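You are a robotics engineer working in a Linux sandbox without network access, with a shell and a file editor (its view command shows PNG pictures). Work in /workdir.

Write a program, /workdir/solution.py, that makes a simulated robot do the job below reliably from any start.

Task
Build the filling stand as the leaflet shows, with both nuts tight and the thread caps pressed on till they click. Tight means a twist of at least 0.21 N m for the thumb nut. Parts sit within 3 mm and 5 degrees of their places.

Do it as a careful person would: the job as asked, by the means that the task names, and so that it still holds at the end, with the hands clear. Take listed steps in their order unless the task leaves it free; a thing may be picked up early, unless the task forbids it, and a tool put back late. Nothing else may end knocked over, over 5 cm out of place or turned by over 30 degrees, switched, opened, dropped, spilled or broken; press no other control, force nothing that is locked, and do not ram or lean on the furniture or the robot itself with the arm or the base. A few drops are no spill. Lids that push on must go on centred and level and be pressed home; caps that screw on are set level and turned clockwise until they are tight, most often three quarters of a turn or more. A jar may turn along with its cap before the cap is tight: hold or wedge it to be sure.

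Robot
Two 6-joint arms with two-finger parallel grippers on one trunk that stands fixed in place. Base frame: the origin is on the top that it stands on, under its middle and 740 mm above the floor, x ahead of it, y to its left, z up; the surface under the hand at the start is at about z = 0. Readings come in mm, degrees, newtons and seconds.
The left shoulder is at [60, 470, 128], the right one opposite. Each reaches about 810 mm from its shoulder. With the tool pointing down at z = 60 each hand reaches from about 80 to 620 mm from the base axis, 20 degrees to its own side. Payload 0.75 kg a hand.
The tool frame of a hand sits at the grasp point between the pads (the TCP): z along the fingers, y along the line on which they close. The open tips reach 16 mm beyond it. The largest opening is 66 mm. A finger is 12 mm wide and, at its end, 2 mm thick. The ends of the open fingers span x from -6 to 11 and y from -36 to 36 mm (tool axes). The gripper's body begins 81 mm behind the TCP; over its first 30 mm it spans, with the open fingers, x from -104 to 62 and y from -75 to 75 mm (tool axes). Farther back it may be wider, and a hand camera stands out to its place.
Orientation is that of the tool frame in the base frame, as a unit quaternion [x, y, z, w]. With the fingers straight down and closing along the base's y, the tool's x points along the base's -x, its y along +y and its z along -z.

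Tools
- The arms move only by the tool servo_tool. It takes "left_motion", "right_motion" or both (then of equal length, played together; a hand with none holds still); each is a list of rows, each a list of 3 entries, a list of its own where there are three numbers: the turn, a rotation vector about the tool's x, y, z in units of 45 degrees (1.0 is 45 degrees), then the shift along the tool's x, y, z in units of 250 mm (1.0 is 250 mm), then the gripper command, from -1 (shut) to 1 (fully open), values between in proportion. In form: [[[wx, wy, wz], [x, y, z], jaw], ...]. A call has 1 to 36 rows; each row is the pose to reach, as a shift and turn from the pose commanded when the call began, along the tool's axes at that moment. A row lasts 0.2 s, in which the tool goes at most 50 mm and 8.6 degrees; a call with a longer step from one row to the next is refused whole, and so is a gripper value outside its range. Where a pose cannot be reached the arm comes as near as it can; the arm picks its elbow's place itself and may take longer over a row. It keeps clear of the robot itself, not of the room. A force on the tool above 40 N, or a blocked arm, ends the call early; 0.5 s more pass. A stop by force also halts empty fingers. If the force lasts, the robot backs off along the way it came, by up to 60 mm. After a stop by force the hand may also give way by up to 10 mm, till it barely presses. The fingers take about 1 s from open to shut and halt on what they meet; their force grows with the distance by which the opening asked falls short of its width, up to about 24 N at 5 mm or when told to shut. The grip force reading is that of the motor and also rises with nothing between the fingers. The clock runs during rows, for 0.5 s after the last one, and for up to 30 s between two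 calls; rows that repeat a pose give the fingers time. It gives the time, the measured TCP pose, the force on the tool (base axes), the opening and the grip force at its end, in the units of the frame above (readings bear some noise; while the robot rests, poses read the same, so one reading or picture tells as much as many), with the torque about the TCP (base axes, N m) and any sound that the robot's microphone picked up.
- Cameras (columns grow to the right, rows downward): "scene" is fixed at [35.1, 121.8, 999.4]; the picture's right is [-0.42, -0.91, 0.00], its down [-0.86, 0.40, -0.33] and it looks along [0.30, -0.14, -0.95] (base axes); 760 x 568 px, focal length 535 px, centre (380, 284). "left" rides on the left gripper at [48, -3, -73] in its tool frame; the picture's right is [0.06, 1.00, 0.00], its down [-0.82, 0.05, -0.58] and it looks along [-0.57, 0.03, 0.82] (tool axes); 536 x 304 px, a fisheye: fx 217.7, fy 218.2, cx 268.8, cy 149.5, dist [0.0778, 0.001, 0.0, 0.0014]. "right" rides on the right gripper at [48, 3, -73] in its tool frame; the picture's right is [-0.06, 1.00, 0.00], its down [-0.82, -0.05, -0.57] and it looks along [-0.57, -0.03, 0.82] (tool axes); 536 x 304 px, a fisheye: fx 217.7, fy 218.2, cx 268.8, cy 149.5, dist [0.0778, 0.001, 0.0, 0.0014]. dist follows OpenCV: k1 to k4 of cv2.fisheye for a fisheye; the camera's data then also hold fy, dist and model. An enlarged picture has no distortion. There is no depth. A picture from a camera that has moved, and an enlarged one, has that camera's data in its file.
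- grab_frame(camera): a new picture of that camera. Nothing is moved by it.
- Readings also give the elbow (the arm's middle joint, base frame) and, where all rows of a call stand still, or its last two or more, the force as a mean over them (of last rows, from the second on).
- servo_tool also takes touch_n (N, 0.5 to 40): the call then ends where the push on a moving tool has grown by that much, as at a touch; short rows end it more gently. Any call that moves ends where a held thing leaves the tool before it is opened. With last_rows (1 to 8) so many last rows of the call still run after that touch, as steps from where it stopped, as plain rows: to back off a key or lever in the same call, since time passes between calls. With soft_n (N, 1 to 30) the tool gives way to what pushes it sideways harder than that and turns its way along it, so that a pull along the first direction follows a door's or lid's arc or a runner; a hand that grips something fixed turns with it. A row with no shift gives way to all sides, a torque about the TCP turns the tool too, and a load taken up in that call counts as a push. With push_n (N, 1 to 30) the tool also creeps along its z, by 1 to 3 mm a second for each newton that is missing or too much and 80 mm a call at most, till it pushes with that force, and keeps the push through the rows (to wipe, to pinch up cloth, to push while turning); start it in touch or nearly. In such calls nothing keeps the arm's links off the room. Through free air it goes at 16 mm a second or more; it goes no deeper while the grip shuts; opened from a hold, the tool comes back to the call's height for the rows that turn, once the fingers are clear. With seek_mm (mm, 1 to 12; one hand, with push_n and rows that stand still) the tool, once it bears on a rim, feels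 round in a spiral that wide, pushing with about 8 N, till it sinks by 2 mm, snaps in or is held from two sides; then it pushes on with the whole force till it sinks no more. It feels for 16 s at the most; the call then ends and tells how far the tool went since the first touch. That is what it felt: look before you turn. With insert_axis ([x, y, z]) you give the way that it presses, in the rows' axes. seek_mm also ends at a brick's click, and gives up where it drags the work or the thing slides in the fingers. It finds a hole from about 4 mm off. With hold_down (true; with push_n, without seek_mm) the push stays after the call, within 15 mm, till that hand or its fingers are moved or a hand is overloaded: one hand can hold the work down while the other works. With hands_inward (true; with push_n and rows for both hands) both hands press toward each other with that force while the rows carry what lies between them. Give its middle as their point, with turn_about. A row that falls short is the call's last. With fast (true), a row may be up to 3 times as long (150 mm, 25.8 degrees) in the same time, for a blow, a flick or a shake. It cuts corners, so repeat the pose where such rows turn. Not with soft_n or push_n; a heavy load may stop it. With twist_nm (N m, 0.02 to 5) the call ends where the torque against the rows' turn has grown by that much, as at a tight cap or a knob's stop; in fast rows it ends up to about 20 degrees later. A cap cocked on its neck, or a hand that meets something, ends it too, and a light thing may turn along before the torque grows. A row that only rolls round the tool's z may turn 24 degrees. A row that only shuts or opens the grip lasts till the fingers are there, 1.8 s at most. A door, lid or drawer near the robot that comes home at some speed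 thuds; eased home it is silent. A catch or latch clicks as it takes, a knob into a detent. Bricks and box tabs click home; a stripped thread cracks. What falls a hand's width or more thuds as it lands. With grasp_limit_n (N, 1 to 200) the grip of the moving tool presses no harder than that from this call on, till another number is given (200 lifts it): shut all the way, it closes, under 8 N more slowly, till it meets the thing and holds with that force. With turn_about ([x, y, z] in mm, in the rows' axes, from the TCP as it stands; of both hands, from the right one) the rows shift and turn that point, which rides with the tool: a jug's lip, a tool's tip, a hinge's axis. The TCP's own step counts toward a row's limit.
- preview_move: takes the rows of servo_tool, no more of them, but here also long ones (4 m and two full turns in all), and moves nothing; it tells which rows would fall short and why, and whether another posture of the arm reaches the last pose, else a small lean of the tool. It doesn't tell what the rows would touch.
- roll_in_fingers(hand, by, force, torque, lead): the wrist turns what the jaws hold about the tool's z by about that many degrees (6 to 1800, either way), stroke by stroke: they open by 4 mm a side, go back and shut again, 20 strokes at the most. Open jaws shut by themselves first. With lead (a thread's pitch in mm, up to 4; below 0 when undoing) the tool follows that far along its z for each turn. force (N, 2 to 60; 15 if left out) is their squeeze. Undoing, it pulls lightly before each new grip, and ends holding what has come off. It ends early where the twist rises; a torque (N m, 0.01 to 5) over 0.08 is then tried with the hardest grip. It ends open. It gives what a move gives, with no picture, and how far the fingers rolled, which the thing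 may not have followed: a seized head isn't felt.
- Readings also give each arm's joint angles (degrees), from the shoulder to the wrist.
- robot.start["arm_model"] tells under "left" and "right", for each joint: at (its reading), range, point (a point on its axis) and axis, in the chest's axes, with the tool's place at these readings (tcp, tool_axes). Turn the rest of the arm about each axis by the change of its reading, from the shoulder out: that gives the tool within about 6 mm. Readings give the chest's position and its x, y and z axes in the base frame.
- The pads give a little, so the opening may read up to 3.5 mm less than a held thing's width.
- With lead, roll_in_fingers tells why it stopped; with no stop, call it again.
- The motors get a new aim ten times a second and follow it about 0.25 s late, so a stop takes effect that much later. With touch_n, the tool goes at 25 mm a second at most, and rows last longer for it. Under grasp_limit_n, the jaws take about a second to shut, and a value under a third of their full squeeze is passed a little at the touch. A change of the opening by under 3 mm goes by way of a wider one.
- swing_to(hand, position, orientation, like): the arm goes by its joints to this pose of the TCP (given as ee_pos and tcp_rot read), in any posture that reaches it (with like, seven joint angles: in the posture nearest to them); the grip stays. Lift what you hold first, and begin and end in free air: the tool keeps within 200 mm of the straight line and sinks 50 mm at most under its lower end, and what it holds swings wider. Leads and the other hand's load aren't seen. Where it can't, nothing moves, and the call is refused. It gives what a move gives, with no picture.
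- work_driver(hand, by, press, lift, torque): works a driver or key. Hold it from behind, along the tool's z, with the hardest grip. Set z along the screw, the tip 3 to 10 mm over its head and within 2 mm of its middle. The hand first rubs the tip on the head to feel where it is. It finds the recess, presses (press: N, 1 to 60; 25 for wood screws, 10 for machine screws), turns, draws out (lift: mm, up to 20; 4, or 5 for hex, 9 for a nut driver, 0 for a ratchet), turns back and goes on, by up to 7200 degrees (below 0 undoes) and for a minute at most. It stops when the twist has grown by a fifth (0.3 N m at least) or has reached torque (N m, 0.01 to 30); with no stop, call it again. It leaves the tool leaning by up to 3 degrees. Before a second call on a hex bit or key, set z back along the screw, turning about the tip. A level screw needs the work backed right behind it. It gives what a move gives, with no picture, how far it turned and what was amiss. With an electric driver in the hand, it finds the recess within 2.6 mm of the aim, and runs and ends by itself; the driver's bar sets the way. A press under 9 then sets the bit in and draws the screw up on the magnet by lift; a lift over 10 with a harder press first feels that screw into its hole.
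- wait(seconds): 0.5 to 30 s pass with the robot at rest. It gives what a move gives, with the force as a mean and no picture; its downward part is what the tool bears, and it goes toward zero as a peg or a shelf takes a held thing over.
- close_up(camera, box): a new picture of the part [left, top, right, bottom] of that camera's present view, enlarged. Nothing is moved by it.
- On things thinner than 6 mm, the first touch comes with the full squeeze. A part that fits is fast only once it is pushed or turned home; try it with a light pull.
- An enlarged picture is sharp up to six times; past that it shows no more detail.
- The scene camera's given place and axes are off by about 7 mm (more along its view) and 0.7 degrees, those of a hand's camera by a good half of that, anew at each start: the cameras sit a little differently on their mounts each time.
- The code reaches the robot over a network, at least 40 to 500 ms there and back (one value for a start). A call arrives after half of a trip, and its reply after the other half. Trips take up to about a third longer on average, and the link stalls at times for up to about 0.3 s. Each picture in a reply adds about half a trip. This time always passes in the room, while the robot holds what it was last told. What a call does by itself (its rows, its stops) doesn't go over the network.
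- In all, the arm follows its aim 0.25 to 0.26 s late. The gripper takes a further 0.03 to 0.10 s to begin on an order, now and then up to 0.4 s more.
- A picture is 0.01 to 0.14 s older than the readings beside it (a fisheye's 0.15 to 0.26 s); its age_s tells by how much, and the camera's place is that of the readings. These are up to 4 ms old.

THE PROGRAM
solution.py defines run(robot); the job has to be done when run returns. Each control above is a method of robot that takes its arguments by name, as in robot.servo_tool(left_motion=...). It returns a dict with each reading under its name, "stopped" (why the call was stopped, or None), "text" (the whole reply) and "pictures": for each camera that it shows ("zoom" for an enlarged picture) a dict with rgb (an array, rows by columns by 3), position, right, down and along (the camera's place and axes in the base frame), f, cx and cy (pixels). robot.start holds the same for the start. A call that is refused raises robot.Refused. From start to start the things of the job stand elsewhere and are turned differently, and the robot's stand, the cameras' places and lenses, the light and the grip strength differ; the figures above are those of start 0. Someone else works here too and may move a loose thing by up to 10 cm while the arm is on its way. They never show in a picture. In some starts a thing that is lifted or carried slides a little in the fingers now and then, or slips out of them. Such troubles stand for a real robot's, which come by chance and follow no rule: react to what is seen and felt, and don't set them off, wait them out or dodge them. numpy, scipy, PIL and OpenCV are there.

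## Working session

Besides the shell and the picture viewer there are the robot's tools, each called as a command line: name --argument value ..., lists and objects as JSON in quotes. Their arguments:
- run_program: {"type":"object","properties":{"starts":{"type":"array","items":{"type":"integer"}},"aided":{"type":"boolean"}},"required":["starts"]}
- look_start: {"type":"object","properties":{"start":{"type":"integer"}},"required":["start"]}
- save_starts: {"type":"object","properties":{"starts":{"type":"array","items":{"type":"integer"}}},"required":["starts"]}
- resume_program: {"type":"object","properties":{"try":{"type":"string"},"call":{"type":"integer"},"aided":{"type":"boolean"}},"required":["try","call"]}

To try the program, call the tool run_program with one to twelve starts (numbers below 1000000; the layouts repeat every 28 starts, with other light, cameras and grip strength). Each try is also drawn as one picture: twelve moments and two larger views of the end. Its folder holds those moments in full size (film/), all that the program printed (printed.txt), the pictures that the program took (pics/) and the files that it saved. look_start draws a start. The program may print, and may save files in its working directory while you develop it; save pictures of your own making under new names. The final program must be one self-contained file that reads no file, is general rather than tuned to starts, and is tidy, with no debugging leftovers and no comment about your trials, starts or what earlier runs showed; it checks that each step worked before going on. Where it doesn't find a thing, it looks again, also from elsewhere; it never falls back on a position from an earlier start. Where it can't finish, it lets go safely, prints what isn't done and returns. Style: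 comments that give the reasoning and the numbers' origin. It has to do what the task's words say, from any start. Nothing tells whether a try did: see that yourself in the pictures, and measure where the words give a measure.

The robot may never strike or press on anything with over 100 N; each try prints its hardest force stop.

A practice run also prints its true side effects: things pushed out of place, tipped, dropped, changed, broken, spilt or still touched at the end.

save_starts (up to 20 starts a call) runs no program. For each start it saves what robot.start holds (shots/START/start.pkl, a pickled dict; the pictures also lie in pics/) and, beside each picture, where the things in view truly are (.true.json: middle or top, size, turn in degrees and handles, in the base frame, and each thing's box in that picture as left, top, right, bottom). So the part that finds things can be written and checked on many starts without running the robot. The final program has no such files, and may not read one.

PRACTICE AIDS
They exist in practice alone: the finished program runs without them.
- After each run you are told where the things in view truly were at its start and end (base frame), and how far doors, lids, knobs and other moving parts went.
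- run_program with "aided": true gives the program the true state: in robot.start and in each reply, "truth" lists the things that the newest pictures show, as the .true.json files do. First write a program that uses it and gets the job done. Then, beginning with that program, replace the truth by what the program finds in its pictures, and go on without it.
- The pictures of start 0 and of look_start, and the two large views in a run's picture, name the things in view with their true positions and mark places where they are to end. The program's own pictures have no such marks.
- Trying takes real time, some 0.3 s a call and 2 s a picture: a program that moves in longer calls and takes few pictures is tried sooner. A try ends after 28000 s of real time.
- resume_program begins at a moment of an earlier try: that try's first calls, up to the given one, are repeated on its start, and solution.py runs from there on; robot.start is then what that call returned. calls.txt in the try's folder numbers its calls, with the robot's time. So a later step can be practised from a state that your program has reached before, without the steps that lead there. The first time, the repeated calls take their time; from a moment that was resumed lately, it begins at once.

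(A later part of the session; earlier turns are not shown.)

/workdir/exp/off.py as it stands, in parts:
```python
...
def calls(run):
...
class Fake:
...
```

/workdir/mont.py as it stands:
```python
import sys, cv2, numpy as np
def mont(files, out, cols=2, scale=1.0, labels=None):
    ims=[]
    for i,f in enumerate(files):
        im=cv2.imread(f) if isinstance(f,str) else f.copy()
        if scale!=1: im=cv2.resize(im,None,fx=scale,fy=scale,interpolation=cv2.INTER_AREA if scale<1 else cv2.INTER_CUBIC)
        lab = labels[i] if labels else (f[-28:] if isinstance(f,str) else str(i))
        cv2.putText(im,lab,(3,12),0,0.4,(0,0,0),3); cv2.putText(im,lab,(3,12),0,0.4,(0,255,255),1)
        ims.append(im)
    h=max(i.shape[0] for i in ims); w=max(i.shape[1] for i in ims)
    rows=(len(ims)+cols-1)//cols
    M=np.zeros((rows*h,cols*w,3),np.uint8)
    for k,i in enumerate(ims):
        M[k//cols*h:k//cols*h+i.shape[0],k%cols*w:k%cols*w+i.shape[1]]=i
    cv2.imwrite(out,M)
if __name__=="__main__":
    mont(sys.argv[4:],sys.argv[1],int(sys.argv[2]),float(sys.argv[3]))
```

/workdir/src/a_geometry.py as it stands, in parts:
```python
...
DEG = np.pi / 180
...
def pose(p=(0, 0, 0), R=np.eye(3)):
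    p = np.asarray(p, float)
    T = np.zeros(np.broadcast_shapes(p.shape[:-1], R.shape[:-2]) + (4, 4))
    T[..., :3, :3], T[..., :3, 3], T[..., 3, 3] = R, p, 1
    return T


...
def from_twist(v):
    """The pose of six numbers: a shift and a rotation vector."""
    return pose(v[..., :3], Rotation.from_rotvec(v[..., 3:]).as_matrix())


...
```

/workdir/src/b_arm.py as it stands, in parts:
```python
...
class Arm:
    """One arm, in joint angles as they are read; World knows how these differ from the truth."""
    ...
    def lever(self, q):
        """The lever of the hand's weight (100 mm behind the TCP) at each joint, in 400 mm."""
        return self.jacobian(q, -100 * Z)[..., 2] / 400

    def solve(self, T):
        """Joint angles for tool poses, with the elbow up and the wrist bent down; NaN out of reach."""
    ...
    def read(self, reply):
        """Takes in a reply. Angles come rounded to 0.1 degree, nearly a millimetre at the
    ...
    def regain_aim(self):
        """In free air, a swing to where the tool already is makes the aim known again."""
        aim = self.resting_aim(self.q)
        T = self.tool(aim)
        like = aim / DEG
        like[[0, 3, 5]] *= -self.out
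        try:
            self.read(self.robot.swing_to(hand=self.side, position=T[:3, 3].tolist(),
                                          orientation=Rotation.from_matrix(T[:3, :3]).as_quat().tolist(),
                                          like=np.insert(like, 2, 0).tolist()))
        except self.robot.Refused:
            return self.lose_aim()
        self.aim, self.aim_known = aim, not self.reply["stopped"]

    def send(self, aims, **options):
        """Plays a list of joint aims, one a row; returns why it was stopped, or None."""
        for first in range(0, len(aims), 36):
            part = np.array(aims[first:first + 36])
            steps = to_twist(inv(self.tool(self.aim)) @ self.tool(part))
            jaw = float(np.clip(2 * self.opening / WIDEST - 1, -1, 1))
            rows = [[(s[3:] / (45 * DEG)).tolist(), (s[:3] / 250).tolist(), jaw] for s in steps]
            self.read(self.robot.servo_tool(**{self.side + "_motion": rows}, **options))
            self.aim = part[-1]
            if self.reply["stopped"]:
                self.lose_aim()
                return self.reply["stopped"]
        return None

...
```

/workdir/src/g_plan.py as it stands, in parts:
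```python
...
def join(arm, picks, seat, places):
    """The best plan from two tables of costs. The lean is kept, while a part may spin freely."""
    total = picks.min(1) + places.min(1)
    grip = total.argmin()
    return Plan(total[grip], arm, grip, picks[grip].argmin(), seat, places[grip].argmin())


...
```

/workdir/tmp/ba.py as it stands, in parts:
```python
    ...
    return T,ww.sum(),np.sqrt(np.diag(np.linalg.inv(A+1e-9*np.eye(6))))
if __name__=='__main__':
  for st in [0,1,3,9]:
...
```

```bash
cd /workdir; cat src/f_find.py; cat exp/e4.py; cat tmp/t8.py tmp/t9.py; cat exp/off.py
```

```text
# ------------------------------------------------------------------------------------- finding

def grid(*ranges):
    return np.stack(np.meshgrid(*[np.arange(*r) for r in ranges], indexing="ij"), -1).reshape(-1, len(ranges))


def blocked(world, view, parts, grown):
    """The pixels that arms and these parts cover."""
    mask = np.zeros(view.size[::-1], np.uint8)
    for T, solid in world.screens(view) + world.solids(parts):
        points = carry(inv(view.T) @ T, solid.points)
        points = points[points[:, 2] > 5]
        if len(points) > 2:
            cv2.fillConvexPoly(mask, cv2.convexHull(np.clip(view.pixels(points), -9999, 9999).astype(np.int32)), 1)
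    return cv2.dilate(mask, np.ones((2 * grown + 1,) * 2, np.uint8)) > 0


@functools.cache
def template(shape, azimuth, elevation, samples, lying):
    """Some of the edges that show from a direction, which is given in steps of 20 degrees.
    Seen from the side, a part shows little but its silhouette."""
    eye = shape.heart + turn(2, azimuth * 20 * DEG) @ turn(1, -elevation * 20 * DEG) @ X * 600
    edges = shape.seen_from(eye)
    for solid in shape.solids if lying else ():
        edges = edges[~solid.hides(2 * edges[:, :3] - eye, eye, -0.8)]
    return edges[np.linspace(0, len(edges) - 1, min(samples, len(edges))).astype(int)].astype(np.float32)


def edge_evidence(views, shape, poses, slack, samples):
    """For each pose, how well the shape's edges show there, as a mean over the views that see
    it (about 1 at best), with `slack` mm of blur. Hopeless poses are dropped along the way."""
    total, count, alive = np.zeros(len(poses)), np.zeros(len(poses)), np.arange(len(poses))
    poses = poses.astype(np.float32)
    for view in views:
        back = inv(view.T).astype(np.float32)
        spots = carry(back, poses[alive, :3, 3])
        near = (spots[:, 2] > 20) & (abs(view.pixels(spots) - view.size / 2) < 0.5 * view.size + 0.2 * view.f).all(1)
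        if not near.any():
            continue
        which, T = alive[near], back @ poses[alive[near]]
        eyes = -np.einsum("nij,ni->nj", T[:, :3, :3], T[:, :3, 3]) - shape.heart
        angles = np.c_[np.arctan2(eyes[:, 1], eyes[:, 0]), np.pi / 2 - between(eyes, Z)]
        if not shape.boxes:                     # a round part is turned to face the camera
            T[:, :3, :3], angles[:, 0] = T[:, :3, :3] @ turn(2, angles[:, 0]), 0
        angles = np.round(angles / (20 * DEG))
        sides = angles @ [100, 1]
        blur, free = max(0.8, slack * view.f / np.median(T[:, 2, 3])), view.free[..., None]
        field = np.dstack([cv2.GaussianBlur(view.field * free, (0, 0), blur) * free * np.float32(np.hypot(1, 0.8 * blur)), free])
        for side in np.unique(sides):
            alike = np.flatnonzero(sides == side)
            edges = template(shape, *angles[alike[0]], samples, poses[0, 2, 2] < 0.7)
            for some in np.array_split(alike, 1 + len(alike) // 1500):
                ahead = [T[some, k, :3] @ edges[:, 3:].T for k in range(3)]
                x, y, z = (T[some, k, :3] @ edges[:, :3].T + T[some, k, 3:] for k in range(3))
                x, y = x / z.clip(1), y / z.clip(1)
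                u, v = ahead[0] - x * ahead[2], ahead[1] - y * ahead[2]
                found = sample(field, np.dstack([x, y]) * np.float32(view.f) + np.float32(view.centre))
                total[which[some]] += along_edges(found, u, v).mean(1)
                count[which[some]] += found[..., 2].mean(1)
        alive = alive[(count[alive] < 1.5) | (total[alive] > (0.22 - 0.2 / count[alive].clip(1)) * count[alive])]
    return total / (count + 0.7)


def best_places(views, shape, poses, places, steps, count, samples):
    """Tries all places, then a finer grid round the best ones; gives merits and poses."""
    merit = edge_evidence(views, shape, poses(places), steps[0] / 2, samples)
    near = places[peaks(places, merit, 20, count), None] + grid(*[(-step, 1.1 * step, step / 3) for step in steps])
    if not len(near):
        return []
    near = poses(near.reshape(-1, len(steps))).reshape(len(near), -1, 4, 4)
    merit = edge_evidence(views, shape, near.reshape(-1, 4, 4), 1.5, 2 * samples).reshape(len(near), -1)
    return sorted(((m.max(), T[m.argmax()]) for m, T in zip(merit, near)), key=lambda found: -found[0])


def peaks(places, merit, apart, count):
    """Indices of the best places that lie this far apart."""
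    merit, found = merit.copy(), []
    while len(found) < count and merit.max(initial=0) > 0:
        found.append(merit.argmax())
        merit[norm(places[:, :2] - places[found[-1], :2], axis=1) < apart] = 0
    return found


def looks(views, shape, T):
    """A round part's brightness against the table around it, its chroma and its hue."""
    _, z0, r1, z1 = shape.widest
    inner = carry(T, np.vstack([circle(0.7 * r1, z1), circle(0.5 * r1, (z0 + z1) / 2)]))
    outer = circle(max(shape.reach, shape.height / 3) + 14, 0, count=24) + inner.mean(0) * [1, 1, 0]
    found = []
    for view in views:
        uvs = [view.project(points) for points in (inner, outer)]
        uvs = [uv[view.inside(uv) & (sample(view.free, uv) > 0.5)] for uv in uvs]
        if len(uvs[0]) > 20 and len(uvs[1]) > 5:
            own, ground = (np.median(sample(view.lab, uv), 0) for uv in uvs)
            found.append([own[0] / ground[0], *own[1:]])
    brightness, a, b = np.median(found, 0) if found else [np.nan] * 3
    return brightness, np.hypot(a, b), np.arctan2(b, a)


# The loose parts in the order in which they are looked for, the plainest first, so that their
# edges are out of the way for the faint ones. How many there are, their brightness against the
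# table, whether they are coloured, and the least edge evidence, about 2/3 of what they show.
LOOSE = {"funnel": (3, (0.2, 1.3), True, 0.6), "lid": (3, (0.4, 1.4), True, 0.6),
         "spacer": (2, (0, 0.48), False, 0.45), "strainer": (3, (0.6, 1.5), False, 0.52),
         "cap": (2, (1.1, 2.5), False, 0.5), "nut": (2, (0.33, 1.05), False, 0.5),
         "bottle": (3, (0.65, 1.35), False, 0.36)}
VIVID = 20                  # chroma: the table shows up to 12, the coloured parts 28 and more
# A part that has fallen over: its axis' angle from upright, and the height of its origin.
LYING = {"funnel": (65 * DEG, 4.6), "bottle": (90 * DEG, 24.5), "spacer": (90 * DEG, 9.0)}
TABLE = (20, 700), (-570, 420)
# Parts stand level on the table, a funnel in its rack 2 mm higher; one that lies may rest on something.
STANDING, FALLEN = spread(2, 0.7, 0.3), spread(3, 2, 3)


def resting(kind, places):
    """Poses for rows of x, y (standing) or of x, y and heading (lying, with its middle at x, y)."""
    spots = np.c_[places[:, :2], np.zeros(len(places))]
    if places.shape[1] == 2:
        return pose(spots)
    angle, height = LYING[kind]
    R = turn(2, places[:, 2]) @ turn(1, angle)
    return pose(spots - R[..., 2] * [1, 1, 0] * SHAPES[kind].height / 2 + height * Z, R)


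def mask_known(world, views):
    """Marks in each view what is still free to show an unknown part, and what is bare table."""
    table = grid((*TABLE[0], 20), (*TABLE[1], 20), (0, 1, 1))
    # The leaflet is left out, as it is the ground behind the parts that lie against it.
    covering = [p for p in world.placed() if not p.shape.clear and p.kind != "leaflet"]
    for view in views:
        view.T = world.camera(view, world.x)
        view.free = np.float32(~blocked(world, view, covering, 2))
        if view.bare is None:
            uv = view.project(table)
            uv = uv[sample(view.free, uv) > 0.5]
            tint = view.lab[..., 1:] / (view.lab[..., :1] + 16)      # the same in light and shadow
            view.bare = np.zeros(view.size[::-1], bool)
            if len(uv) > 10:
                ground, light = np.median(sample(tint, uv), 0), np.median(sample(view.lab, uv)[:, 0])
                view.bare = (norm(tint - ground, axis=2) < 0.055) & (abs(view.lab[..., 0] / light - 1) < 0.45)


def votes(views, points, mask):
    """In how many views the mask holds at each point, and how many see that point at all."""
    found = np.zeros((len(points), 2))
    for view in views:
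        found += sample(np.dstack([view.free * mask(view), view.free]), view.project(points))
    return found.T


def candidates(world, views, kind, region):
    """Poses and hues that look like a part of this kind: standing ones first, the best first."""
    shape, (_, (dark, bright), coloured, least) = SHAPES[kind], LOOSE[kind]
    likely = lambda view: view.bare if shape.clear else ~view.bare & ((norm(view.lab[..., 1:], axis=2) > VIVID) == coloured)
    poses = functools.partial(resting, kind)
    for steps in [(4.0, 4.0)] + [(7.0, 7.0, 15 * DEG)] * (kind in LYING):
        mask_known(world, views)
        places = grid(*[(*span, step) for span, step in zip((*region, (0, 2 * np.pi)), steps)])
        hearts = carry(poses(places), shape.heart[None])[:, 0]
        yes, seen = votes(views, hearts, likely)
        keep = np.flatnonzero(yes > 0.3 + 0.35 * seen)
        for merit, T in best_places(views, shape, poses, places[keep[world.vacant(hearts[keep])]], steps, 15, 32):
            brightness, chroma, hue = looks(views, shape, T)
            if (merit > (least if len(steps) == 2 else 0.35) and dark < brightness < bright and (chroma > VIVID) == coloured
                    and world.vacant(carry(T, (shape.skin + shape.heart) / 2)).all()):
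                yield T, hue


def try_pose(world, views, part, T, doubt, holder=None):
    """Fits a part that is not placed yet, from this pose on, in the pictures that show it largest.
    True poses show over half of their edges (a bottle 0.4), false ones a third at the most."""
    before = world.x.copy(), world.P.copy()
    world.put(part, T, doubt, holder)
    heart = carry(world.where(part), part.shape.heart[None])
    views = [view for view in views if world.visible(view, heart, but=[part])[0]]
    shares = np.array([world.fit(view, [part])[0] for view in sorted(views, key=lambda v: norm(v.T[:3, 3] - heart) / v.f)[:6]])
    if np.isfinite(shares).any() and np.nanmedian(shares) > (0.34 if part.shape.clear else 0.45):
        return True
    (world.x, world.P), part.T = before, None
    return False


def find_loose(world, views, kind, region=TABLE):
    """Places those parts of this kind that the world has lost or not found yet."""
    alike = [part for part in world.parts if part.kind == kind]
    for T, hue in candidates(world, views, kind, region) if any(part.T is None for part in alike) else ():
        # Red and orange lie 20 degrees of hue apart.
        fitting = [part for part in alike if part.hue is not None and abs(hue - part.hue) < 10 * DEG]
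        missing = [part for part in fitting or alike if part.T is None and (fitting or part.hue is None)]
        if missing and try_pose(world, views, missing[0], T, STANDING if T[2, 2] > 0.9 else FALLEN):
            if LOOSE[kind][2] and missing[0].hue is None:
                missing[0].hue = hue
            if all(part.T is not None for part in alike):
                return


def find_flat(world, views, kind, region=((180, 620), (-320, 100))):
    """The pose of the base, tray, rail or leaflet, or None. All lie across in front of the robot;
    the rail rests on blocks, and the leaflet leans back."""
    height, lean = {"rail": (14, 0), "leaflet": (0, 29.5 * DEG)}.get(kind, (0, 0))
    poses = lambda g: pose(np.c_[g[:, :2], np.full(len(g), height)], turn(2, g[:, 2]) @ turn(0, -lean))
    steps = 6.0, 10.0, 3 * DEG
    places = grid(*[(*span, step) for span, step in zip((*region, (-114 * DEG, -65 * DEG)), steps)])
    mask_known(world, views)
    found = best_places(views, SHAPES[kind], poses, places, steps, 8, 80)
    return found[0][1] if found and found[0][0] > 0.25 else None


def colours_on_leaflet(world, views, leaflet):
    """The hues of the three discs in the panel "from above" (bottom right), from left to right."""
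    mask_known(world, views)
    sheet = np.stack(np.meshgrid(np.arange(105.0, 210), [0.0], np.arange(10.0, 85), indexing="ij"), -1)[:, 0]
    for view in views:
        uv = view.project(carry(world.where(leaflet), sheet))
        ab = sample(view.lab, uv)[..., 1:]
        vivid = cv2.morphologyEx(np.uint8(norm(ab, axis=2) > VIVID), cv2.MORPH_OPEN, np.ones((3, 3), np.uint8)) > 0
        across = np.flatnonzero(vivid.any(1))
        if (sample(view.free, uv) > 0.5).mean() > 0.95 and len(across) > 40:
            thirds = [np.median(ab[rows][vivid[rows]], 0) for rows in np.array_split(across, 3)]
            return [np.arctan2(b, a) for a, b in thirds]
    return None


def map_clutter(world, views, cell=10.0):
    """Other things on the table, as a function that tells the distance to them. A cell of space
    is filled if several pictures show something unknown there, hardly any shows the table behind
    it, and the cell below is filled too. That errs on the large side."""
    corner, counts = np.array([0.0, -600, 15]), (76, 116, 15)
    mask_known(world, views)
    strange, seen = votes(views, corner + cell * grid(*[(0, n, 1) for n in counts]), lambda view: ~view.bare)
    filled = np.logical_and.accumulate(((strange > 2.5) & (strange > 0.87 * seen)).reshape(counts), axis=2)
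    distances = cell * (ndimage.distance_transform_edt(~filled) - 0.5)

    def distance(points):
        index = np.moveaxis((points - corner) / cell, -1, 0)
        above = np.maximum(index[2] - counts[2] + 1, 0) * cell
        return np.hypot(ndimage.map_coordinates(distances, index, order=1, mode="nearest").clip(0), above)
    return distance


def run(robot):
    A={s:Arm(robot,s) for s in('right','left')}
    sc=robot.start['pictures']['scene']
    def box(P):
        d=np.array(P,float)-sc['position']; z=d@sc['along']
        u=sc['cx']+sc['f']*(d@sc['right'])/z; v=sc['cy']+sc['f']*(d@sc['down'])/z
        return [int(np.clip(u.min(),0,740)),int(np.clip(v.min(),0,548)),int(np.clip(u.max(),20,760)),int(np.clip(v.max(),20,568))]
    def go(a,x,y,z,h,t=0,r=0):
        q=a.solve(pose([x,y,z],pointing_down(h*DEG,t*DEG,r*DEG)))
        s=a.follow([q])
        if s: print('stopped',s)
    def park(a): go(a,230,530*a.out,330,10*a.out)
    for a in A.values():
        a.opening=66
        T=a.tool(a.q); p=T[:3,3].copy(); p[2]=max(p[2]+10,310)
        for lean in (0,10,20,30):
            hd=np.arctan2(*(p-a.shoulder)[1::-1]); R=Rotation.from_rotvec(np.cross(-Z,unit((p-a.shoulder)*[1,1,0]))*lean*DEG).as_matrix()
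            q=a.solve(pose(p,R@T[:3,:3]))
            if (q>LOWEST).all() and (q<HIGHEST).all(): break
        a.follow([q]); a.regain_aim()
        if not a.aim_known: print('no sync')
        park(a)
    robot.grab_frame(camera='scene')
    for x in (190,510):
        for y in (-410,-115,180):
            robot.close_up(camera='scene',box=box([[x+i*150,y+j*140,z] for i in(-1,1) for j in(-1,1) for z in(0,60)]))
    S={'right':[(230,-300,330,35,10,0),(340,-230,320,125,0,0),(290,-110,310,70,25,0),(300,-220,360,20,5,-20),(340,-270,320,-50,0,0),(400,-400,320,10,10,0),(210,-400,320,-60,0,0),(200,-240,310,165,0,0)],
       'left':[(340,220,320,-20,5,0),(420,230,320,0,15,0),(290,110,310,-70,20,0),(230,140,350,-25,10,-15),(210,210,320,-150,0,0)]}
    for s in S:
        a=A[s]
        for p in S[s]:
            go(a,*p); robot.close_up(camera=s,box=[110,0,426,130])
        park(a)
    if abs(sc['position'][2]-999.4)<0.5:
        a=A['right']; c=np.array([290,-130,480.]); e=unit(np.array(sc['position'])-c)
        z=unit(np.cross(np.cross(e,[.6,.8,0]),e))
        for x in (-e,np.cross(e,z),e):
            T=pose(c,np.c_[x,np.cross(z,x),z]); q=a.solve(T); print(np.round(q/DEG))
            if not ((q>LOWEST).all() and (q<HIGHEST).all()): continue
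            a.follow([q])
            for w in (66,0):
                a.opening=w; a.send([a.aim]*6)
                robot.close_up(camera='scene',box=box([c-70*z+100*np.array(v) for v in itertools.product((-1,1),(-1,1),(0,))]))
        park(a)
        for w in (66,44,22,0):
            a.opening=w; a.send([a.aim]*6); robot.close_up(camera='right',box=[110,0,426,130]); robot.close_up(camera='right',box=[178,30,358,210])
exec(open('/workdir/exp/off.py').read())
for s in sys.argv[1:]:
  run='runs/008_start'+s; t0=time.process_time()
  C,W,V=survey(run,20)
  for kind in('base','tray','rail'):
    T=find_flat(W,V[:1],kind); W.add(kind,T,spread(10,.5 if kind=='rail' else .1,.05,2))
  t1=time.process_time()
  P=W.parts[:3]; log=[]
  n=lambda v:-sum(map(len,W.edges(v,P,W.x)))
  pend=V[:7]+sorted(V[7:],key=n)
  for rep in range(3):
    sh=[W.fit(v,P,.4) for v in pend]; pend=[v for v,x in zip(pend,sh) if (x<.4).any()]; log.append([V.index(v) for v in pend])
  W.P*=4
  sh=np.array([W.fit(v,P,.4) for v in V])
  print(s,'%.0f %.0f'%(t1-t0,time.process_time()-t1),log,np.nanmin(np.c_[sh,np.full(20,9)],1)[7:])
  pickle.dump((W.x,W.P,[(p.kind,p.T,0) for p in W.parts]),open(f'tmp/cal{s}.pkl','wb'))
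exec(open('/workdir/exp/off.py').read())
_tp=try_pose
def try_pose(W,V,p,T,d,h=None):
    r=_tp(W,V,p,T,d,h)
    if not r or T[2,2]<.9: LOG.append('%s%s%s(%.0f,%.0f)'%('+' if r else '-',p.kind[:3],'~'*int(T[2,2]<.9),*carry(T,Z[None]*p.shape.height/2)[0,:2]))
    return r
for s in sys.argv[1:]:
  run='runs/008_start'+s; C,W,V=survey(run,20); restore(W,f'tmp/cal{s}.pkl'); t0=time.process_time(); LOG=[]
  T=find_flat(W,V[:1]+V[7:10],'leaflet',np.add.outer(W.parts[2].T[:2,3]+[70,0],[0,0])+[[-60,60],[-120,120]]); L=W.add('leaflet'); W.put(L,T,spread(3,1,1,1)); W.fit(V[0],[L])
  for kind in LOOSE:
    for i in range(LOOSE[kind][0]): W.add(kind)
    find_loose(W,V[1:],kind)
  print(s,len(W.placed()),LOG,'t%.0f'%(time.process_time()-t0),np.array([p.hue for p in W.parts if p.hue])/DEG,np.array(colours_on_leaflet(W,V[1:],L) or 0)/DEG)
  pickle.dump((W.x,W.P,[(p.kind,p.T,p.hue) for p in W.parts]),open(f'tmp/w{s}.pkl','wb'))
# offline helpers: loads the library and the logged calls of a try
import sys,glob,pickle,json,time,os
sys.path.insert(0,'/workdir')
for _f in sorted(glob.glob('/workdir/src/*.py')): exec(compile(open(_f).read(),_f,'exec'))
from mont import mont
np.set_printoptions(precision=2,suppress=True,linewidth=190)
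def calls(run):
    out=[]; f=open(run+'/calls.pkl','rb')
    while True:
        try: out.append(pickle.load(f))
        except Exception: break
    files=sorted([p for p in glob.glob(run+'/pics/*.png') if '/000_' not in p],key=lambda p:int(os.path.basename(p).split('_')[0])); i=0
    for n,k,r,t in out:
        if isinstance(r,dict):
            for cam,p in r['pictures'].items():
                if n=='start': p['file']=f'{run}/pics/000_{cam}.png'
                else: p['file']=files[i] if i<len(files) else None; i+=1
    return out
def rgb(p): return cv2.imread(p['file'])[...,::-1].copy()
class Fake:
    class Refused(Exception): pass
    def __init__(s,st): s.start=st
def survey(run,limit=None):
    """World and views of a logged try; nothing fitted yet"""
    C=calls(run); robot=Fake(C[0][2]); arms=[Arm(robot,s) for s in('right','left')]; W=World(arms,robot.start); V=[]
    for n,k,r,t in C[1:]:
        if not isinstance(r,dict): continue
        if 'time' in r and not r['pictures']:
            for a in arms: a.read(r)
        for p in r['pictures'].values():
            if 'dist' in p and p.get('model')=='fisheye': continue
            arm={'right':arms[0],'left':arms[1]}.get(k['camera']); p=dict(p,rgb=rgb(p)); v=W.view(p,arm); v.file=p['file']; V.append(v)
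            if limit and len(V)>=limit: return C,W,V
    return C,W,V
def draw(W,v,parts=None,s=1.5,fingers=False):
    im=cv2.resize(cv2.imread(v.file),None,fx=s,fy=s,interpolation=cv2.INTER_CUBIC); parts=parts or W.parts; T=v.T
    E=W.edges(v,parts,W.x); T2=v.T; v.T=T
    dot=lambda u,c: cv2.circle(im,tuple(np.round(((u+.5)*s-.5)*8).astype(int).tolist()),5,c,-1,cv2.LINE_AA,3)
    for p,e in zip(parts,E):
        for u in v.project(carry(W.where(p),e[:,:3])): dot(u,(255,0,255))
    if fingers and v.arm:
        for sd in(1,-1):
            F=FINGER*[1,sd,1]+[0,sd*v.width/2,0]; uv=v.project(carry(W.tool(v.arm,v.q),F[:12]))
            cv2.polylines(im,[cv2.convexHull(((uv+.5)*s).astype(np.int32))],True,(0,255,255))
    return im
def truth(run):
    return calls(run)[0][2].get('truth')
def calibrated(run):
    C,W,V=survey(run,20); tr={t['name']:t for t in truth(run)}
    P=[W.add(k,pose([*tr[n]['centre'][:2],z],turn(2,tr[n]['yaw']*DEG)),spread(2,dz,.05,1)) for k,n,z,dz in(('base','stand base',0,.1),('tray','drip tray',0,.1),('rail','funnel rail',14,.5))]
    out=[[W.fit(v,P) for v in V] for rep in range(2)]
    return C,W,V,np.array(out)
def ortho(V,z=0,s=1.,xs=(-50,780),ys=(-620,620)):
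    y,x=np.meshgrid(np.arange(ys[1],ys[0],-1/s),np.arange(xs[1],xs[0],-1/s)); Q=np.stack([x,y,0*x+z],-1); L=[]
    for v in V:
        uv=v.project(Q); a=sample(v.lab,uv); a[~v.inside(uv)]=np.nan; L.append(a)
    return L
def restore(W,f):
    x,P,parts=pickle.load(open(f,'rb'))
    for k,T,h in parts: p=W.add(k); p.T=T; p.hue=h or None
    W.x,W.P=x,P
```

```bash
cd /workdir; cat runs/009_start1/trace.txt | cut -c1-170; ls runs/009_start1 | head -50 | tr '\n' ' '; grep -v '^ *[0-9]* *\(fit\|slide\|grip\)' runs/009_start7/trace.txt | cut -c1-150
```

```text
   6 tray [ 429. -169.   -0.] right cost 2.4 lean 10 cpu 0.0 t 6.2
   8    fit tray  [0.81] moved [ 1.03 -0.1  -0.01 -0.    0.02  0.01]
   9    slide miss [ 0.62 -0.19 -1.54] F [-4.7 -3.3 -0.8]
   9    settle [ 0.62 -0.23 -0.54] -> [ 0.62 -0.23 -0.54] 0 True
  10    grip 0 -> 58.2 32.2
  13    fit tray held [0.83 0.7 ] moved [ 1.82 -0.04  0.07  0.3   0.05  0.03]
  14    slide miss [-0.04 -0.01 -2.88] F [ 8.   7.2 -2.7]
  18    settle [-0.1  -0.08  1.12] -> [0.49 0.33 3.06] 4 True
  20    sink 6.1 -> -1.6 side [-2.2  -1.06] 2 F [ 0.  -0.9 -3.5]
  21    slide miss [-0.4   0.61 -0.55] F [ 0.2  0.4 -1.1]
  21    sink -0.1 -> -0.1 side [0. 0.] 0 F [ 0.2  0.4 -1.1]
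  22    grip 66.0 -> 66.1 0.0
  24    fit tray seated [0.76 0.95] moved [ 1.35 -0.06  1.28  0.03  0.38 -0.01]
  24 bottle [ 431. -341.   -0.] right cost 0.0 lean 0 cpu 0.1 t 39.6
  26    fit bottle  [0.62] moved [-0.58 -0.22  0.09  0.01 -0.   -0.  ]
  27    slide miss [-0.1  -0.42  0.68] F [5.4 0.7 2.9]
  28    settle [-0.09 -0.41  1.68] -> [-0.06  1.01  0.47] 1 True
  29    grip 0 -> 22.7 33.2
  32    fit bottle held [0.62 0.84 0.82] moved [-2.   -0.25  0.1   1.18  0.07 -0.  ]
  33    slide miss [-1.63  0.94  0.9 ] F [-0.4 -0.5 -0.3]
  43    settle [-1.5   1.26  4.89] -> [0.22 0.7  3.41] 10 True
  45    sink 6.4 -> -0.4 side [-1.93 -2.41] 2 F [-6.3 -9.6 -7.7]
  46    slide miss [0.74 0.92 0.88] F [7.5 8.4 5.1]
  49    sink 1.4 -> 1.5 side [-0.37  0.19] 3 F [ -6.6 -10.   -4.8]
  50    grip 40.0 -> 39.8 0.1
  52    fit bottle seated [0.63 0.83 0.84] moved [-0.79 -0.36  0.37  0.2  -1.29  0.  ]
  52 bottle [ 151. -125.    1.] right cost 0.0 lean 0 cpu 0.2 t 78.0
  54    fit bottle  [0.63] moved [-0.08  0.54 -0.09  0.04  0.02  0.  ]
  55    slide miss [0.45 0.88 0.23] F [0.6 6.3 1. ]
  55    settle [0.46 0.85 1.23] -> [0.46 0.85 1.23] 0 True
  56    grip 0 -> 22.9 32.9
  59    fit bottle held [0.47 0.88 0.88 0.84] moved [ 0.5  -0.39 -0.59  0.3   0.45  0.  ]
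  60    slide miss [ 0.46  1.52 -2.38] F [10.4 10.2  5.2]
  68    settle [-0.24  1.24  1.62] -> [0.58 0.81 4.6 ] 8 True
  71    sink 7.6 -> -0.7 side [-1.79 -1.08] 3 F [3.2 3.9 0.7]
  72    slide miss [ 0.54  0.12 -0.68] F [5.4 6.6 3.7]
  72    sink -0.2 -> -0.2 side [0. 0.] 0 F [5.4 6.6 3.7]
  73    grip 40.0 -> 40.8 0.1
  75    fit bottle seated [0.36 0.86 0.91 0.8 ] moved [-0.33 -1.17  0.17 -1.36 -0.65  0.  ]
  75 bottle [ 332. -464.   -0.] right cost 0.0 lean 0 cpu 0.1 t 110.6
  77    fit bottle  [0.62] moved [-0.39  0.31  0.14  0.01  0.    0.  ]
  78    slide miss [-1.18  0.39 -0.91] F [-2.9  0.4 -5.5]
  79    settle [-1.23  0.41  0.11] -> [0.88 0.21 0.27] 1 True
  80    grip 0 -> 23.4 33.2
  83    fit bottle held [0.54 0.87 0.95  nan 0.61] moved [-0.45 -0.21 -0.07 -0.24  0.44  0.  ]
  84    slide miss [ 0.36  0.14 -0.94] F [7.5 5.  3.7]
  96    settle [ 0.23 -0.29  3.06] -> [0.23 1.38 3.41] 12 False
  98    sink 6.4 -> -0.1 side [-1.03 -1.18] 2 F [-2.5 -1.9 -2.8]
  99    slide miss [-0.07 -0.11  0.18] F [5.8 3.9 4. ]
 102    sink 0.7 -> 0.7 side [0.54 0.46] 3 F [2.1 0.9 3.5]
 103    grip 40.0 -> 40.0 0.2
 105    fit bottle seated [0.43 0.86 0.93 1.   0.42] moved [ 0.37 -0.09  0.21 -0.3   0.04  0.  ]
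 105 spacer [ 248. -388.   -1.] right cost 0.3 lean 10 cpu 0.1 t 151.8
 107    fit spacer  [0.98] moved [ 0.14  0.22 -0.01  0.1   0.03  0.  ]
 108    slide miss [-0.6   0.46 -1.01] F [-1.3  0.4 -6. ]
 108    settle [-0.69  0.43 -0.  ] -> [-0.69  0.43 -0.  ] 0 True
 109    grip 0 -> 16.3 32.6
 112    fit spacer held [0.92 0.85 0.84 0.67  nan] moved [-0.09  0.21  0.47  0.49 -0.06  0.  ]
 113    slide miss [-0.27  2.19 -4.1 ] F [ 6.  10.   4.6]
 122    settle [-0.57  1.84 -0.09] -> [-0.61 -0.97  5.2 ] 9 True
 128    sink 8.2 -> -1.2 side [-0.7   1.83] 6 F [ -5.9 -10.6 -11.4]
 129    slide miss [ 0.21  0.2  -0.36] F [-0.1 -0.6 -2.5]
 132    sink 0.1 -> 0.1 side [-0.2  -0.24] 3 F [ 0.3 -0.7  0.2]
 133    grip 32.0 -> 32.6 0.1
 135    fit spacer seated [0.89 0.83 0.72 0.75 0.27] moved [-0.06  0.54 -0.54 -0.04  0.01  0.  ]
 135 spacer [ 217. -148.   -0.] right cost 0.0 lean 0 cpu 0.1 t 200.1
 137    fit spacer  [0.97] moved [-0.38  0.16  0.    0.02  0.    0.  ]
 138    slide miss [-0.34 -0.87 -0.19] F [-3.  -6.6 -4.1]
 138    settle [-0.35 -0.9   0.81] -> [-0.35 -0.9   0.81] 0 True
 139    grip 0 -> 16.2 32.4
 142    fit spacer held [0.83 0.8  0.91  nan 0.76] moved [ 1.12  0.12  0.15  0.24 -0.02  0.  ]
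 143    slide miss [-0.52  0.3  -0.5 ] F [-1.9 -1.7 -4.8]
 151    settle [-0.45  0.27  3.5 ] -> [-1.13 -0.53  4.35] 8 True
 154    sink 7.3 -> -0.6 side [2.1  1.52] 3 F [1.9 1.2 1.3]
 155    slide miss [-0.33  0.2  -0.39] F [-2.3 -1.5 -4.7]
 158    sink 0.1 -> 0.0 side [0.12 0.16] 3 F [1.2 1.1 0.8]
 159    grip 32.0 -> 32.6 0.0
 161    fit spacer seated [0.87 0.87 0.9   nan 0.94] moved [-0.41 -0.08 -0.64  0.02  0.04  0.  ]
 161 rail [ 502. -144.   14.] right cost 0.6 lean 0 cpu 0.0 t 240.6
 163    fit rail  [0.91] moved [ 0.14 -0.01 -0.   -0.    0.    0.  ]
 164    slide miss [-1.04  0.83  3.42] F [-16.  -12.   -2.3]
 165    settle [-1.03  0.84  4.41] -> [ 0.75 -0.04 -1.09] 1 True
 166    grip 0 -> 39.4 32.9
 169    fit rail held [0.86  nan  nan  nan  nan] moved [-0.05 -0.05  0.32  0.04  0.24 -0.01]
 170    slide miss [-0.18  0.48 -1.99] F [ 2.6  3.6 -1. ]
 178    settle [-0.22  0.44  2.02] -> [-0.18 -0.2   2.16] 8 True
 180    sink 5.2 -> -2.0 side [0.42 1.56] 2 F [8.3 9.5 3.9]
 181    slide miss [-0.61  0.52 -0.02] F [4.4 4.6 1.2]
 184    sink 0.5 -> 0.4 side [-0.11  0.11] 3 F [-2.1 -1.9  0.1]
 185    grip 54.0 -> 54.5 0.0
 187    fit rail seated [0.87 0.9   nan  nan  nan] moved [-0.68  0.36  1.05  0.14  0.07 -0.01]
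calls.pkl calls.txt film film.png ov_008_tray.jpg ov_013_tray.jpg ov_024_tray.jpg ov_026_bottle.jpg ov_032_bottle.jpg ov_052_bottle.jpg ov_054_bottle.jpg ov_059_bottle.jpg ov_075_bottle.jpg ov_077_bottle.jpg ov_083_bottle.jpg ov_105_bottle.jpg ov_107_spacer.jpg ov_112_spacer.jpg ov_135_spacer.jpg ov_137_spacer.jpg ov_142_spacer.jpg ov_161_spacer.jpg ov_163_rail.jpg ov_169_rail.jpg ov_187_rail.jpg pics printed.txt solution.py trace.txt    6 tray [ 417. -135.   -0.] right cost 2.3 lean 10 cpu 0.1 t 6.6
   9    settle [-0.32 -0.23 -1.12] -> [-0.32 -0.23 -1.12] 0 True
  26    settle [-0.43 -0.02  1.5 ] -> [ 0.83 -0.06  0.91] 12 False
  27    sink 3.9 -> -2.9 side [-0.93 -0.33] 1 F [-4.4 -3.5 -2.8]
  28    sink -0.8 -> -0.8 side [0. 0.] 0 F [3.9 2.7 6.1]
  31 bottle [ 143. -332.   -0.] right cost 0.0 lean 0 cpu 0.1 t 53.0
  34    settle [-0.05 -0.62  1.35] -> [-0.05 -0.62  1.35] 0 True
  35    !! None heard: crack
  51    settle [-0.23 -0.42 -2.17] -> [0.43 1.04 5.1 ] 12 False
  57    sink 8.1 -> -0.5 side [0.81 0.25] 6 F [-1.3 -2.  -1.8]
  61    sink 0.4 -> 0.5 side [1.56 2.48] 3 F [-1.9 -5.  -2.6]
  64 bottle [ 389. -471.    0.] right cost 0.0 lean 0 cpu 0.1 t 102.0
  68    settle [ 1.5  -0.4   1.93] -> [-0.44  0.46  0.23] 1 True
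  70    !! None heard: crack
  85    settle [-0.57  0.08  6.04] -> [0.1  1.41 4.52] 12 False
  89    sink 7.5 -> -1.3 side [1.62 0.07] 4 F [-1.5  0.4 -0.6]
  93    sink 1.0 -> 0.8 side [-0.54 -2.08] 3 F [-8.1 -9.4 -7. ]
  96 bottle [ 494. -317.    0.] right cost 0.0 lean 0 cpu 0.1 t 149.4
 100    settle [-0.07  0.48  1.62] -> [ 0.04 -0.19 -0.98] 1 True
 117    settle [0.92 0.05 3.85] -> [1.42 2.45 4.19] 12 False
 121    sink 7.2 -> -0.2 side [-1.36 -1.5 ] 4 F [2.2 1.4 1. ]
 125    sink 1.9 -> 1.8 side [1.25 1.32] 3 F [-5.1 -6.1 -0.1]
 128 spacer [ 232. -115.   -0.] right cost 1.0 lean 20 cpu 0.1 t 194.8
 132    settle [ 1.77 -0.33  0.33] -> [-0.74 -0.18 -0.47] 1 True
 144    settle [0.98 0.29 1.52] -> [-0.06 -0.5   3.  ] 7 True
 154    sink 6.0 -> -0.4 side [-0.1  0.6] 10 F [2.6 6.1 3.8]
 161    sink 0.7 -> 1.0 side [-0.39  0.51] 6 F [ -7.8 -10.5  -8.8]
 164 spacer [ 357. -366.   -0.] right cost 0.0 lean 0 cpu 0.1 t 250.5
 167    settle [-0.91  0.11  0.89] -> [-0.91  0.11  0.89] 0 True
 174    settle [ 0.28 -0.72  4.36] -> [-0.99 -0.95  4.38] 2 True
 176    sink 7.4 -> -0.0 side [2.04 1.39] 2 F [4.4 4.5 4.9]
 177    sink -0.1 -> -0.1 side [0. 0.] 0 F [5.  6.5 6.2]
 180 rail [ 505. -110.   14.] right cost 0.5 lean 10 cpu 0.0 t 282.6
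 185    settle [ 0.75 -1.1   1.93] -> [-0.52 -0.04  0.77] 2 True
 202    settle [ 1.38 -0.72  1.01] -> [-0.54 -0.76  2.49] 12 False
 204    sink 5.5 -> -0.2 side [1.07 1.38] 2 F [ 0.   1.3 -0.8]
 210    sink 4.5 -> 0.4 side [ 0.15 -0.36] 5 F [-3.8 -2.5 -1.6]
```

View /workdir/start0/pics/000_scene.png

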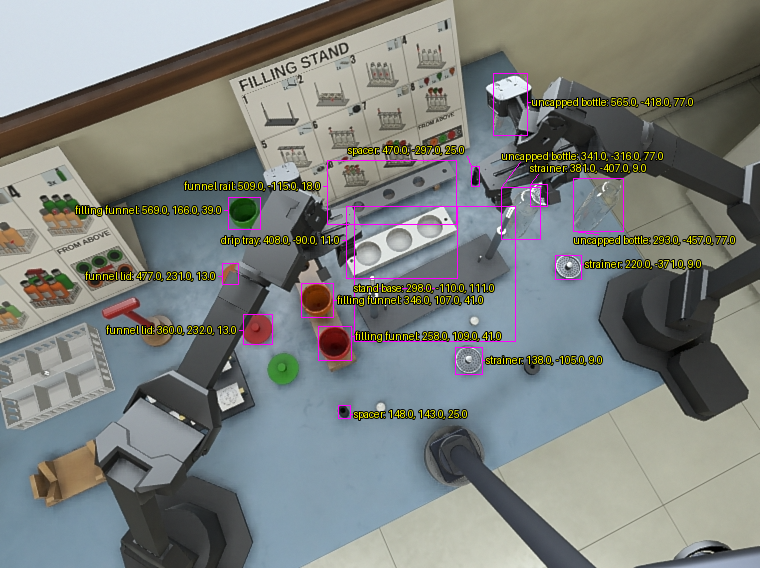

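```bash
cd /workdir; export OMP_NUM_THREADS=1 OPENBLAS_NUM_THREADS=1; cat > tmp/t14.py <<'E'
exec(open('/workdir/exp/off.py').read())
def replay(run):
    C=calls(run); robot=Fake(C[0][2]); A={s:Arm(robot,s) for s in('right','left')}; T={}; out=[]
    for i,(n,k,r,t) in enumerate(C):
        if not isinstance(r,dict) or 'time' not in r or n=='start': continue
        if n=='swing_to':
            T[k['hand']]=pose(k['position'],Rotation.from_quat(k['orientation']).as_matrix()); A[k['hand']].read(r)
        if n=='servo_tool':
            for s in A:
                if s+'_motion' in k:
                    a=A[s]; q0=a.q; a.read(r)
                    if s not in T: continue
                    rows=k[s+'_motion']; Ts=np.array([T[s]@from_twist(np.r_[np.array(x[1])*250,np.array(x[0])*45*DEG]) for x in rows])
                    aims=np.vstack([a.solve(T[s]),a.solve(Ts)]); T[s]=Ts[-1]
                    out.append((i,s,q0,aims,a.q,a.lever(a.q),r))
    return out
if __name__=='__main__':
  o=replay('runs/009_start7')
  for i,s,q0,aims,q1,lev,r in o:
    if 37<=i<=61:
        print(i,len(aims)-1,' | '.join('%5.2f %5.2f %5.2f >%5.2f'%(*((aims[[0,1,-1],j]-q0[j])/DEG),(q1[j]-q0[j])/DEG) for j in(0,1,2,3,4)))
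E
python3 tmp/t14.py
```

```text
37 19 -0.13  0.09  0.10 > 0.14 | -0.12  1.99 60.48 >61.49 | -0.45 -2.76 -65.66 >-65.25 |  0.06  0.22  0.59 > 0.53 |  0.12  0.54  3.60 > 3.46
39 10 -0.04 -0.13 -0.19 >-0.25 | -1.01 -2.56 -7.66 >-5.73 | -0.41  1.12 11.93 >12.24 |  0.06  0.09  0.23 > 0.18 |  0.13 -0.86 -10.16 >-10.20
40 2  0.06  0.08  0.08 >-0.01 | -1.93 -4.41 -2.20 >-1.01 | -0.31 -0.35 -0.35 >-0.04 |  0.05  0.02  0.02 >-0.00 |  0.04 -0.04 -0.04 > 0.06
41 2  0.09  0.08  0.08 >-0.02 | -1.19  0.37 -1.16 > 0.23 | -0.31 -0.35 -0.35 > 0.00 |  0.02  0.04  0.04 > 0.11 | -0.10 -0.06 -0.06 > 0.06
42 2  0.09  0.08  0.08 > 0.04 | -1.40 -1.45 -1.45 > 0.01 | -0.36 -0.35 -0.35 >-0.01 | -0.07 -0.45 -0.05 >-0.33 | -0.11 -0.56 -0.12 >-0.03
43 2  0.04  0.08  0.08 > 0.01 | -1.46 -1.45 -1.45 >-0.01 | -0.34 -0.35 -0.35 >-0.06 |  0.28  0.83  0.22 > 0.36 | -0.08 -0.45 -0.08 > 0.03
44 2  0.07  0.08  0.08 >-0.03 | -1.44 -1.45 -1.45 > 0.01 | -0.29 -0.35 -0.35 >-0.02 | -0.14 -0.71 -0.15 >-0.34 | -0.10 -0.05 -0.05 >-0.01
45 2  0.11  0.08  0.08 > 0.02 | -1.46 -1.45 -1.45 >-0.02 | -0.33 -0.35 -0.35 > 0.02 |  0.19  0.86  0.23 > 0.41 | -0.04 -0.03 -0.03 >-0.03
46 2  0.06  0.08  0.08 >-0.02 | -1.43 -1.45 -1.45 >-0.05 | -0.37 -0.35 -0.35 > 0.06 | -0.18 -0.83 -0.20 >-0.41 |  0.00 -0.01 -0.01 > 0.00
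47 2  0.10  0.08  0.08 > 0.01 | -1.40 -1.45 -1.45 > 0.01 | -0.41 -0.35 -0.35 > 0.00 |  0.21  0.87  0.24 > 0.42 | -0.01 -0.06 -0.06 > 0.01
48 2  0.07  0.08  0.08 > 0.02 | -1.46 -1.45 -1.45 >-0.04 | -0.35 -0.35 -0.35 > 0.05 | -0.18 -0.80 -0.19 >-0.41 | -0.07 -0.44 -0.07 >-0.04
49 2  0.06  0.08  0.08 >-0.05 | -1.41 -1.45 -1.45 > 0.00 | -0.41 -0.35 -0.35 > 0.02 |  0.22  0.75  0.19 > 0.41 | -0.03 -0.44 -0.07 >-0.01
50 2  0.13  0.08  0.08 > 0.04 | -1.45 -1.45 -1.45 >-0.03 | -0.38 -0.35 -0.35 > 0.06 | -0.22 -0.71 -0.16 >-0.40 | -0.06 -0.46 -0.08 >-0.15
51 2  0.04  0.08  0.08 > 0.02 | -1.42 -1.45 -1.45 >-0.01 | -0.41 -0.35 -0.35 >-0.01 |  0.25  0.77  0.20 > 0.19 |  0.07  0.39  0.02 > 0.02
52 2  0.06  0.08  0.08 >-0.00 | -1.44  0.41 -1.15 > 0.17 | -0.35 -0.35 -0.35 > 0.02 |  0.00  0.01  0.01 > 0.11 |  0.00 -0.03 -0.03 >-0.08
53 2  0.08  0.08  0.08 >-0.01 | -1.32  0.41 -1.15 > 0.03 | -0.38 -0.35 -0.35 > 0.10 | -0.10  0.01  0.01 > 0.10 |  0.05 -0.03 -0.03 > 0.00
54 2  0.09  0.08  0.08 >-0.02 | -1.18  0.41 -1.15 > 0.01 | -0.45 -0.35 -0.35 > 0.32 | -0.08  0.01  0.01 > 0.02 | -0.03 -0.03 -0.03 >-0.40
55 2  0.10  0.08  0.08 >-0.13 | -1.15  0.41 -1.15 > 0.35 | -0.67 -0.35 -0.35 > 0.16 | -0.01  0.01  0.01 >-0.01 |  0.37 -0.03 -0.03 >-0.22
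56 2  0.21  0.08  0.08 >-0.01 | -1.50 -0.08 -1.35 >-0.01 | -0.51 -0.35 -0.35 >-0.02 |  0.02  0.01  0.01 > 0.01 |  0.19 -0.03 -0.03 >-0.19
57 2  0.09  0.08  0.08 >-0.00 | -1.34  0.24 -1.22 > 0.11 | -0.34 -0.35 -0.35 > 0.03 |  0.00  0.01  0.01 >-0.10 |  0.16 -0.03 -0.03 >-0.00
58 7  0.08  0.19  0.21 > 0.10 | -1.33 -2.30 -1.83 >-0.48 | -0.39  0.46  3.19 > 3.71 |  0.11 -0.07 -0.10 >-0.13 | -0.02 -0.59 -3.29 >-3.22
59 2  0.11  0.08  0.08 > 0.00 | -1.35 -0.08 -1.34 >-0.02 | -0.52 -0.36 -0.36 > 0.00 |  0.02  0.01  0.01 > 0.00 | -0.07 -0.03 -0.03 >-0.28
60 2  0.08  0.08  0.08 >-0.01 | -1.32  0.25 -1.21 >-0.00 | -0.36 -0.36 -0.36 > 0.07 |  0.01  0.01  0.01 > 0.03 |  0.25 -0.03 -0.03 >-0.20
61 2  0.08  0.08  0.08 > 0.00 | -1.21  0.41 -1.15 >-0.02 | -0.43 -0.36 -0.36 > 0.02 | -0.01  0.01  0.01 >-0.01 |  0.17 -0.03 -0.03 >-0.08
```

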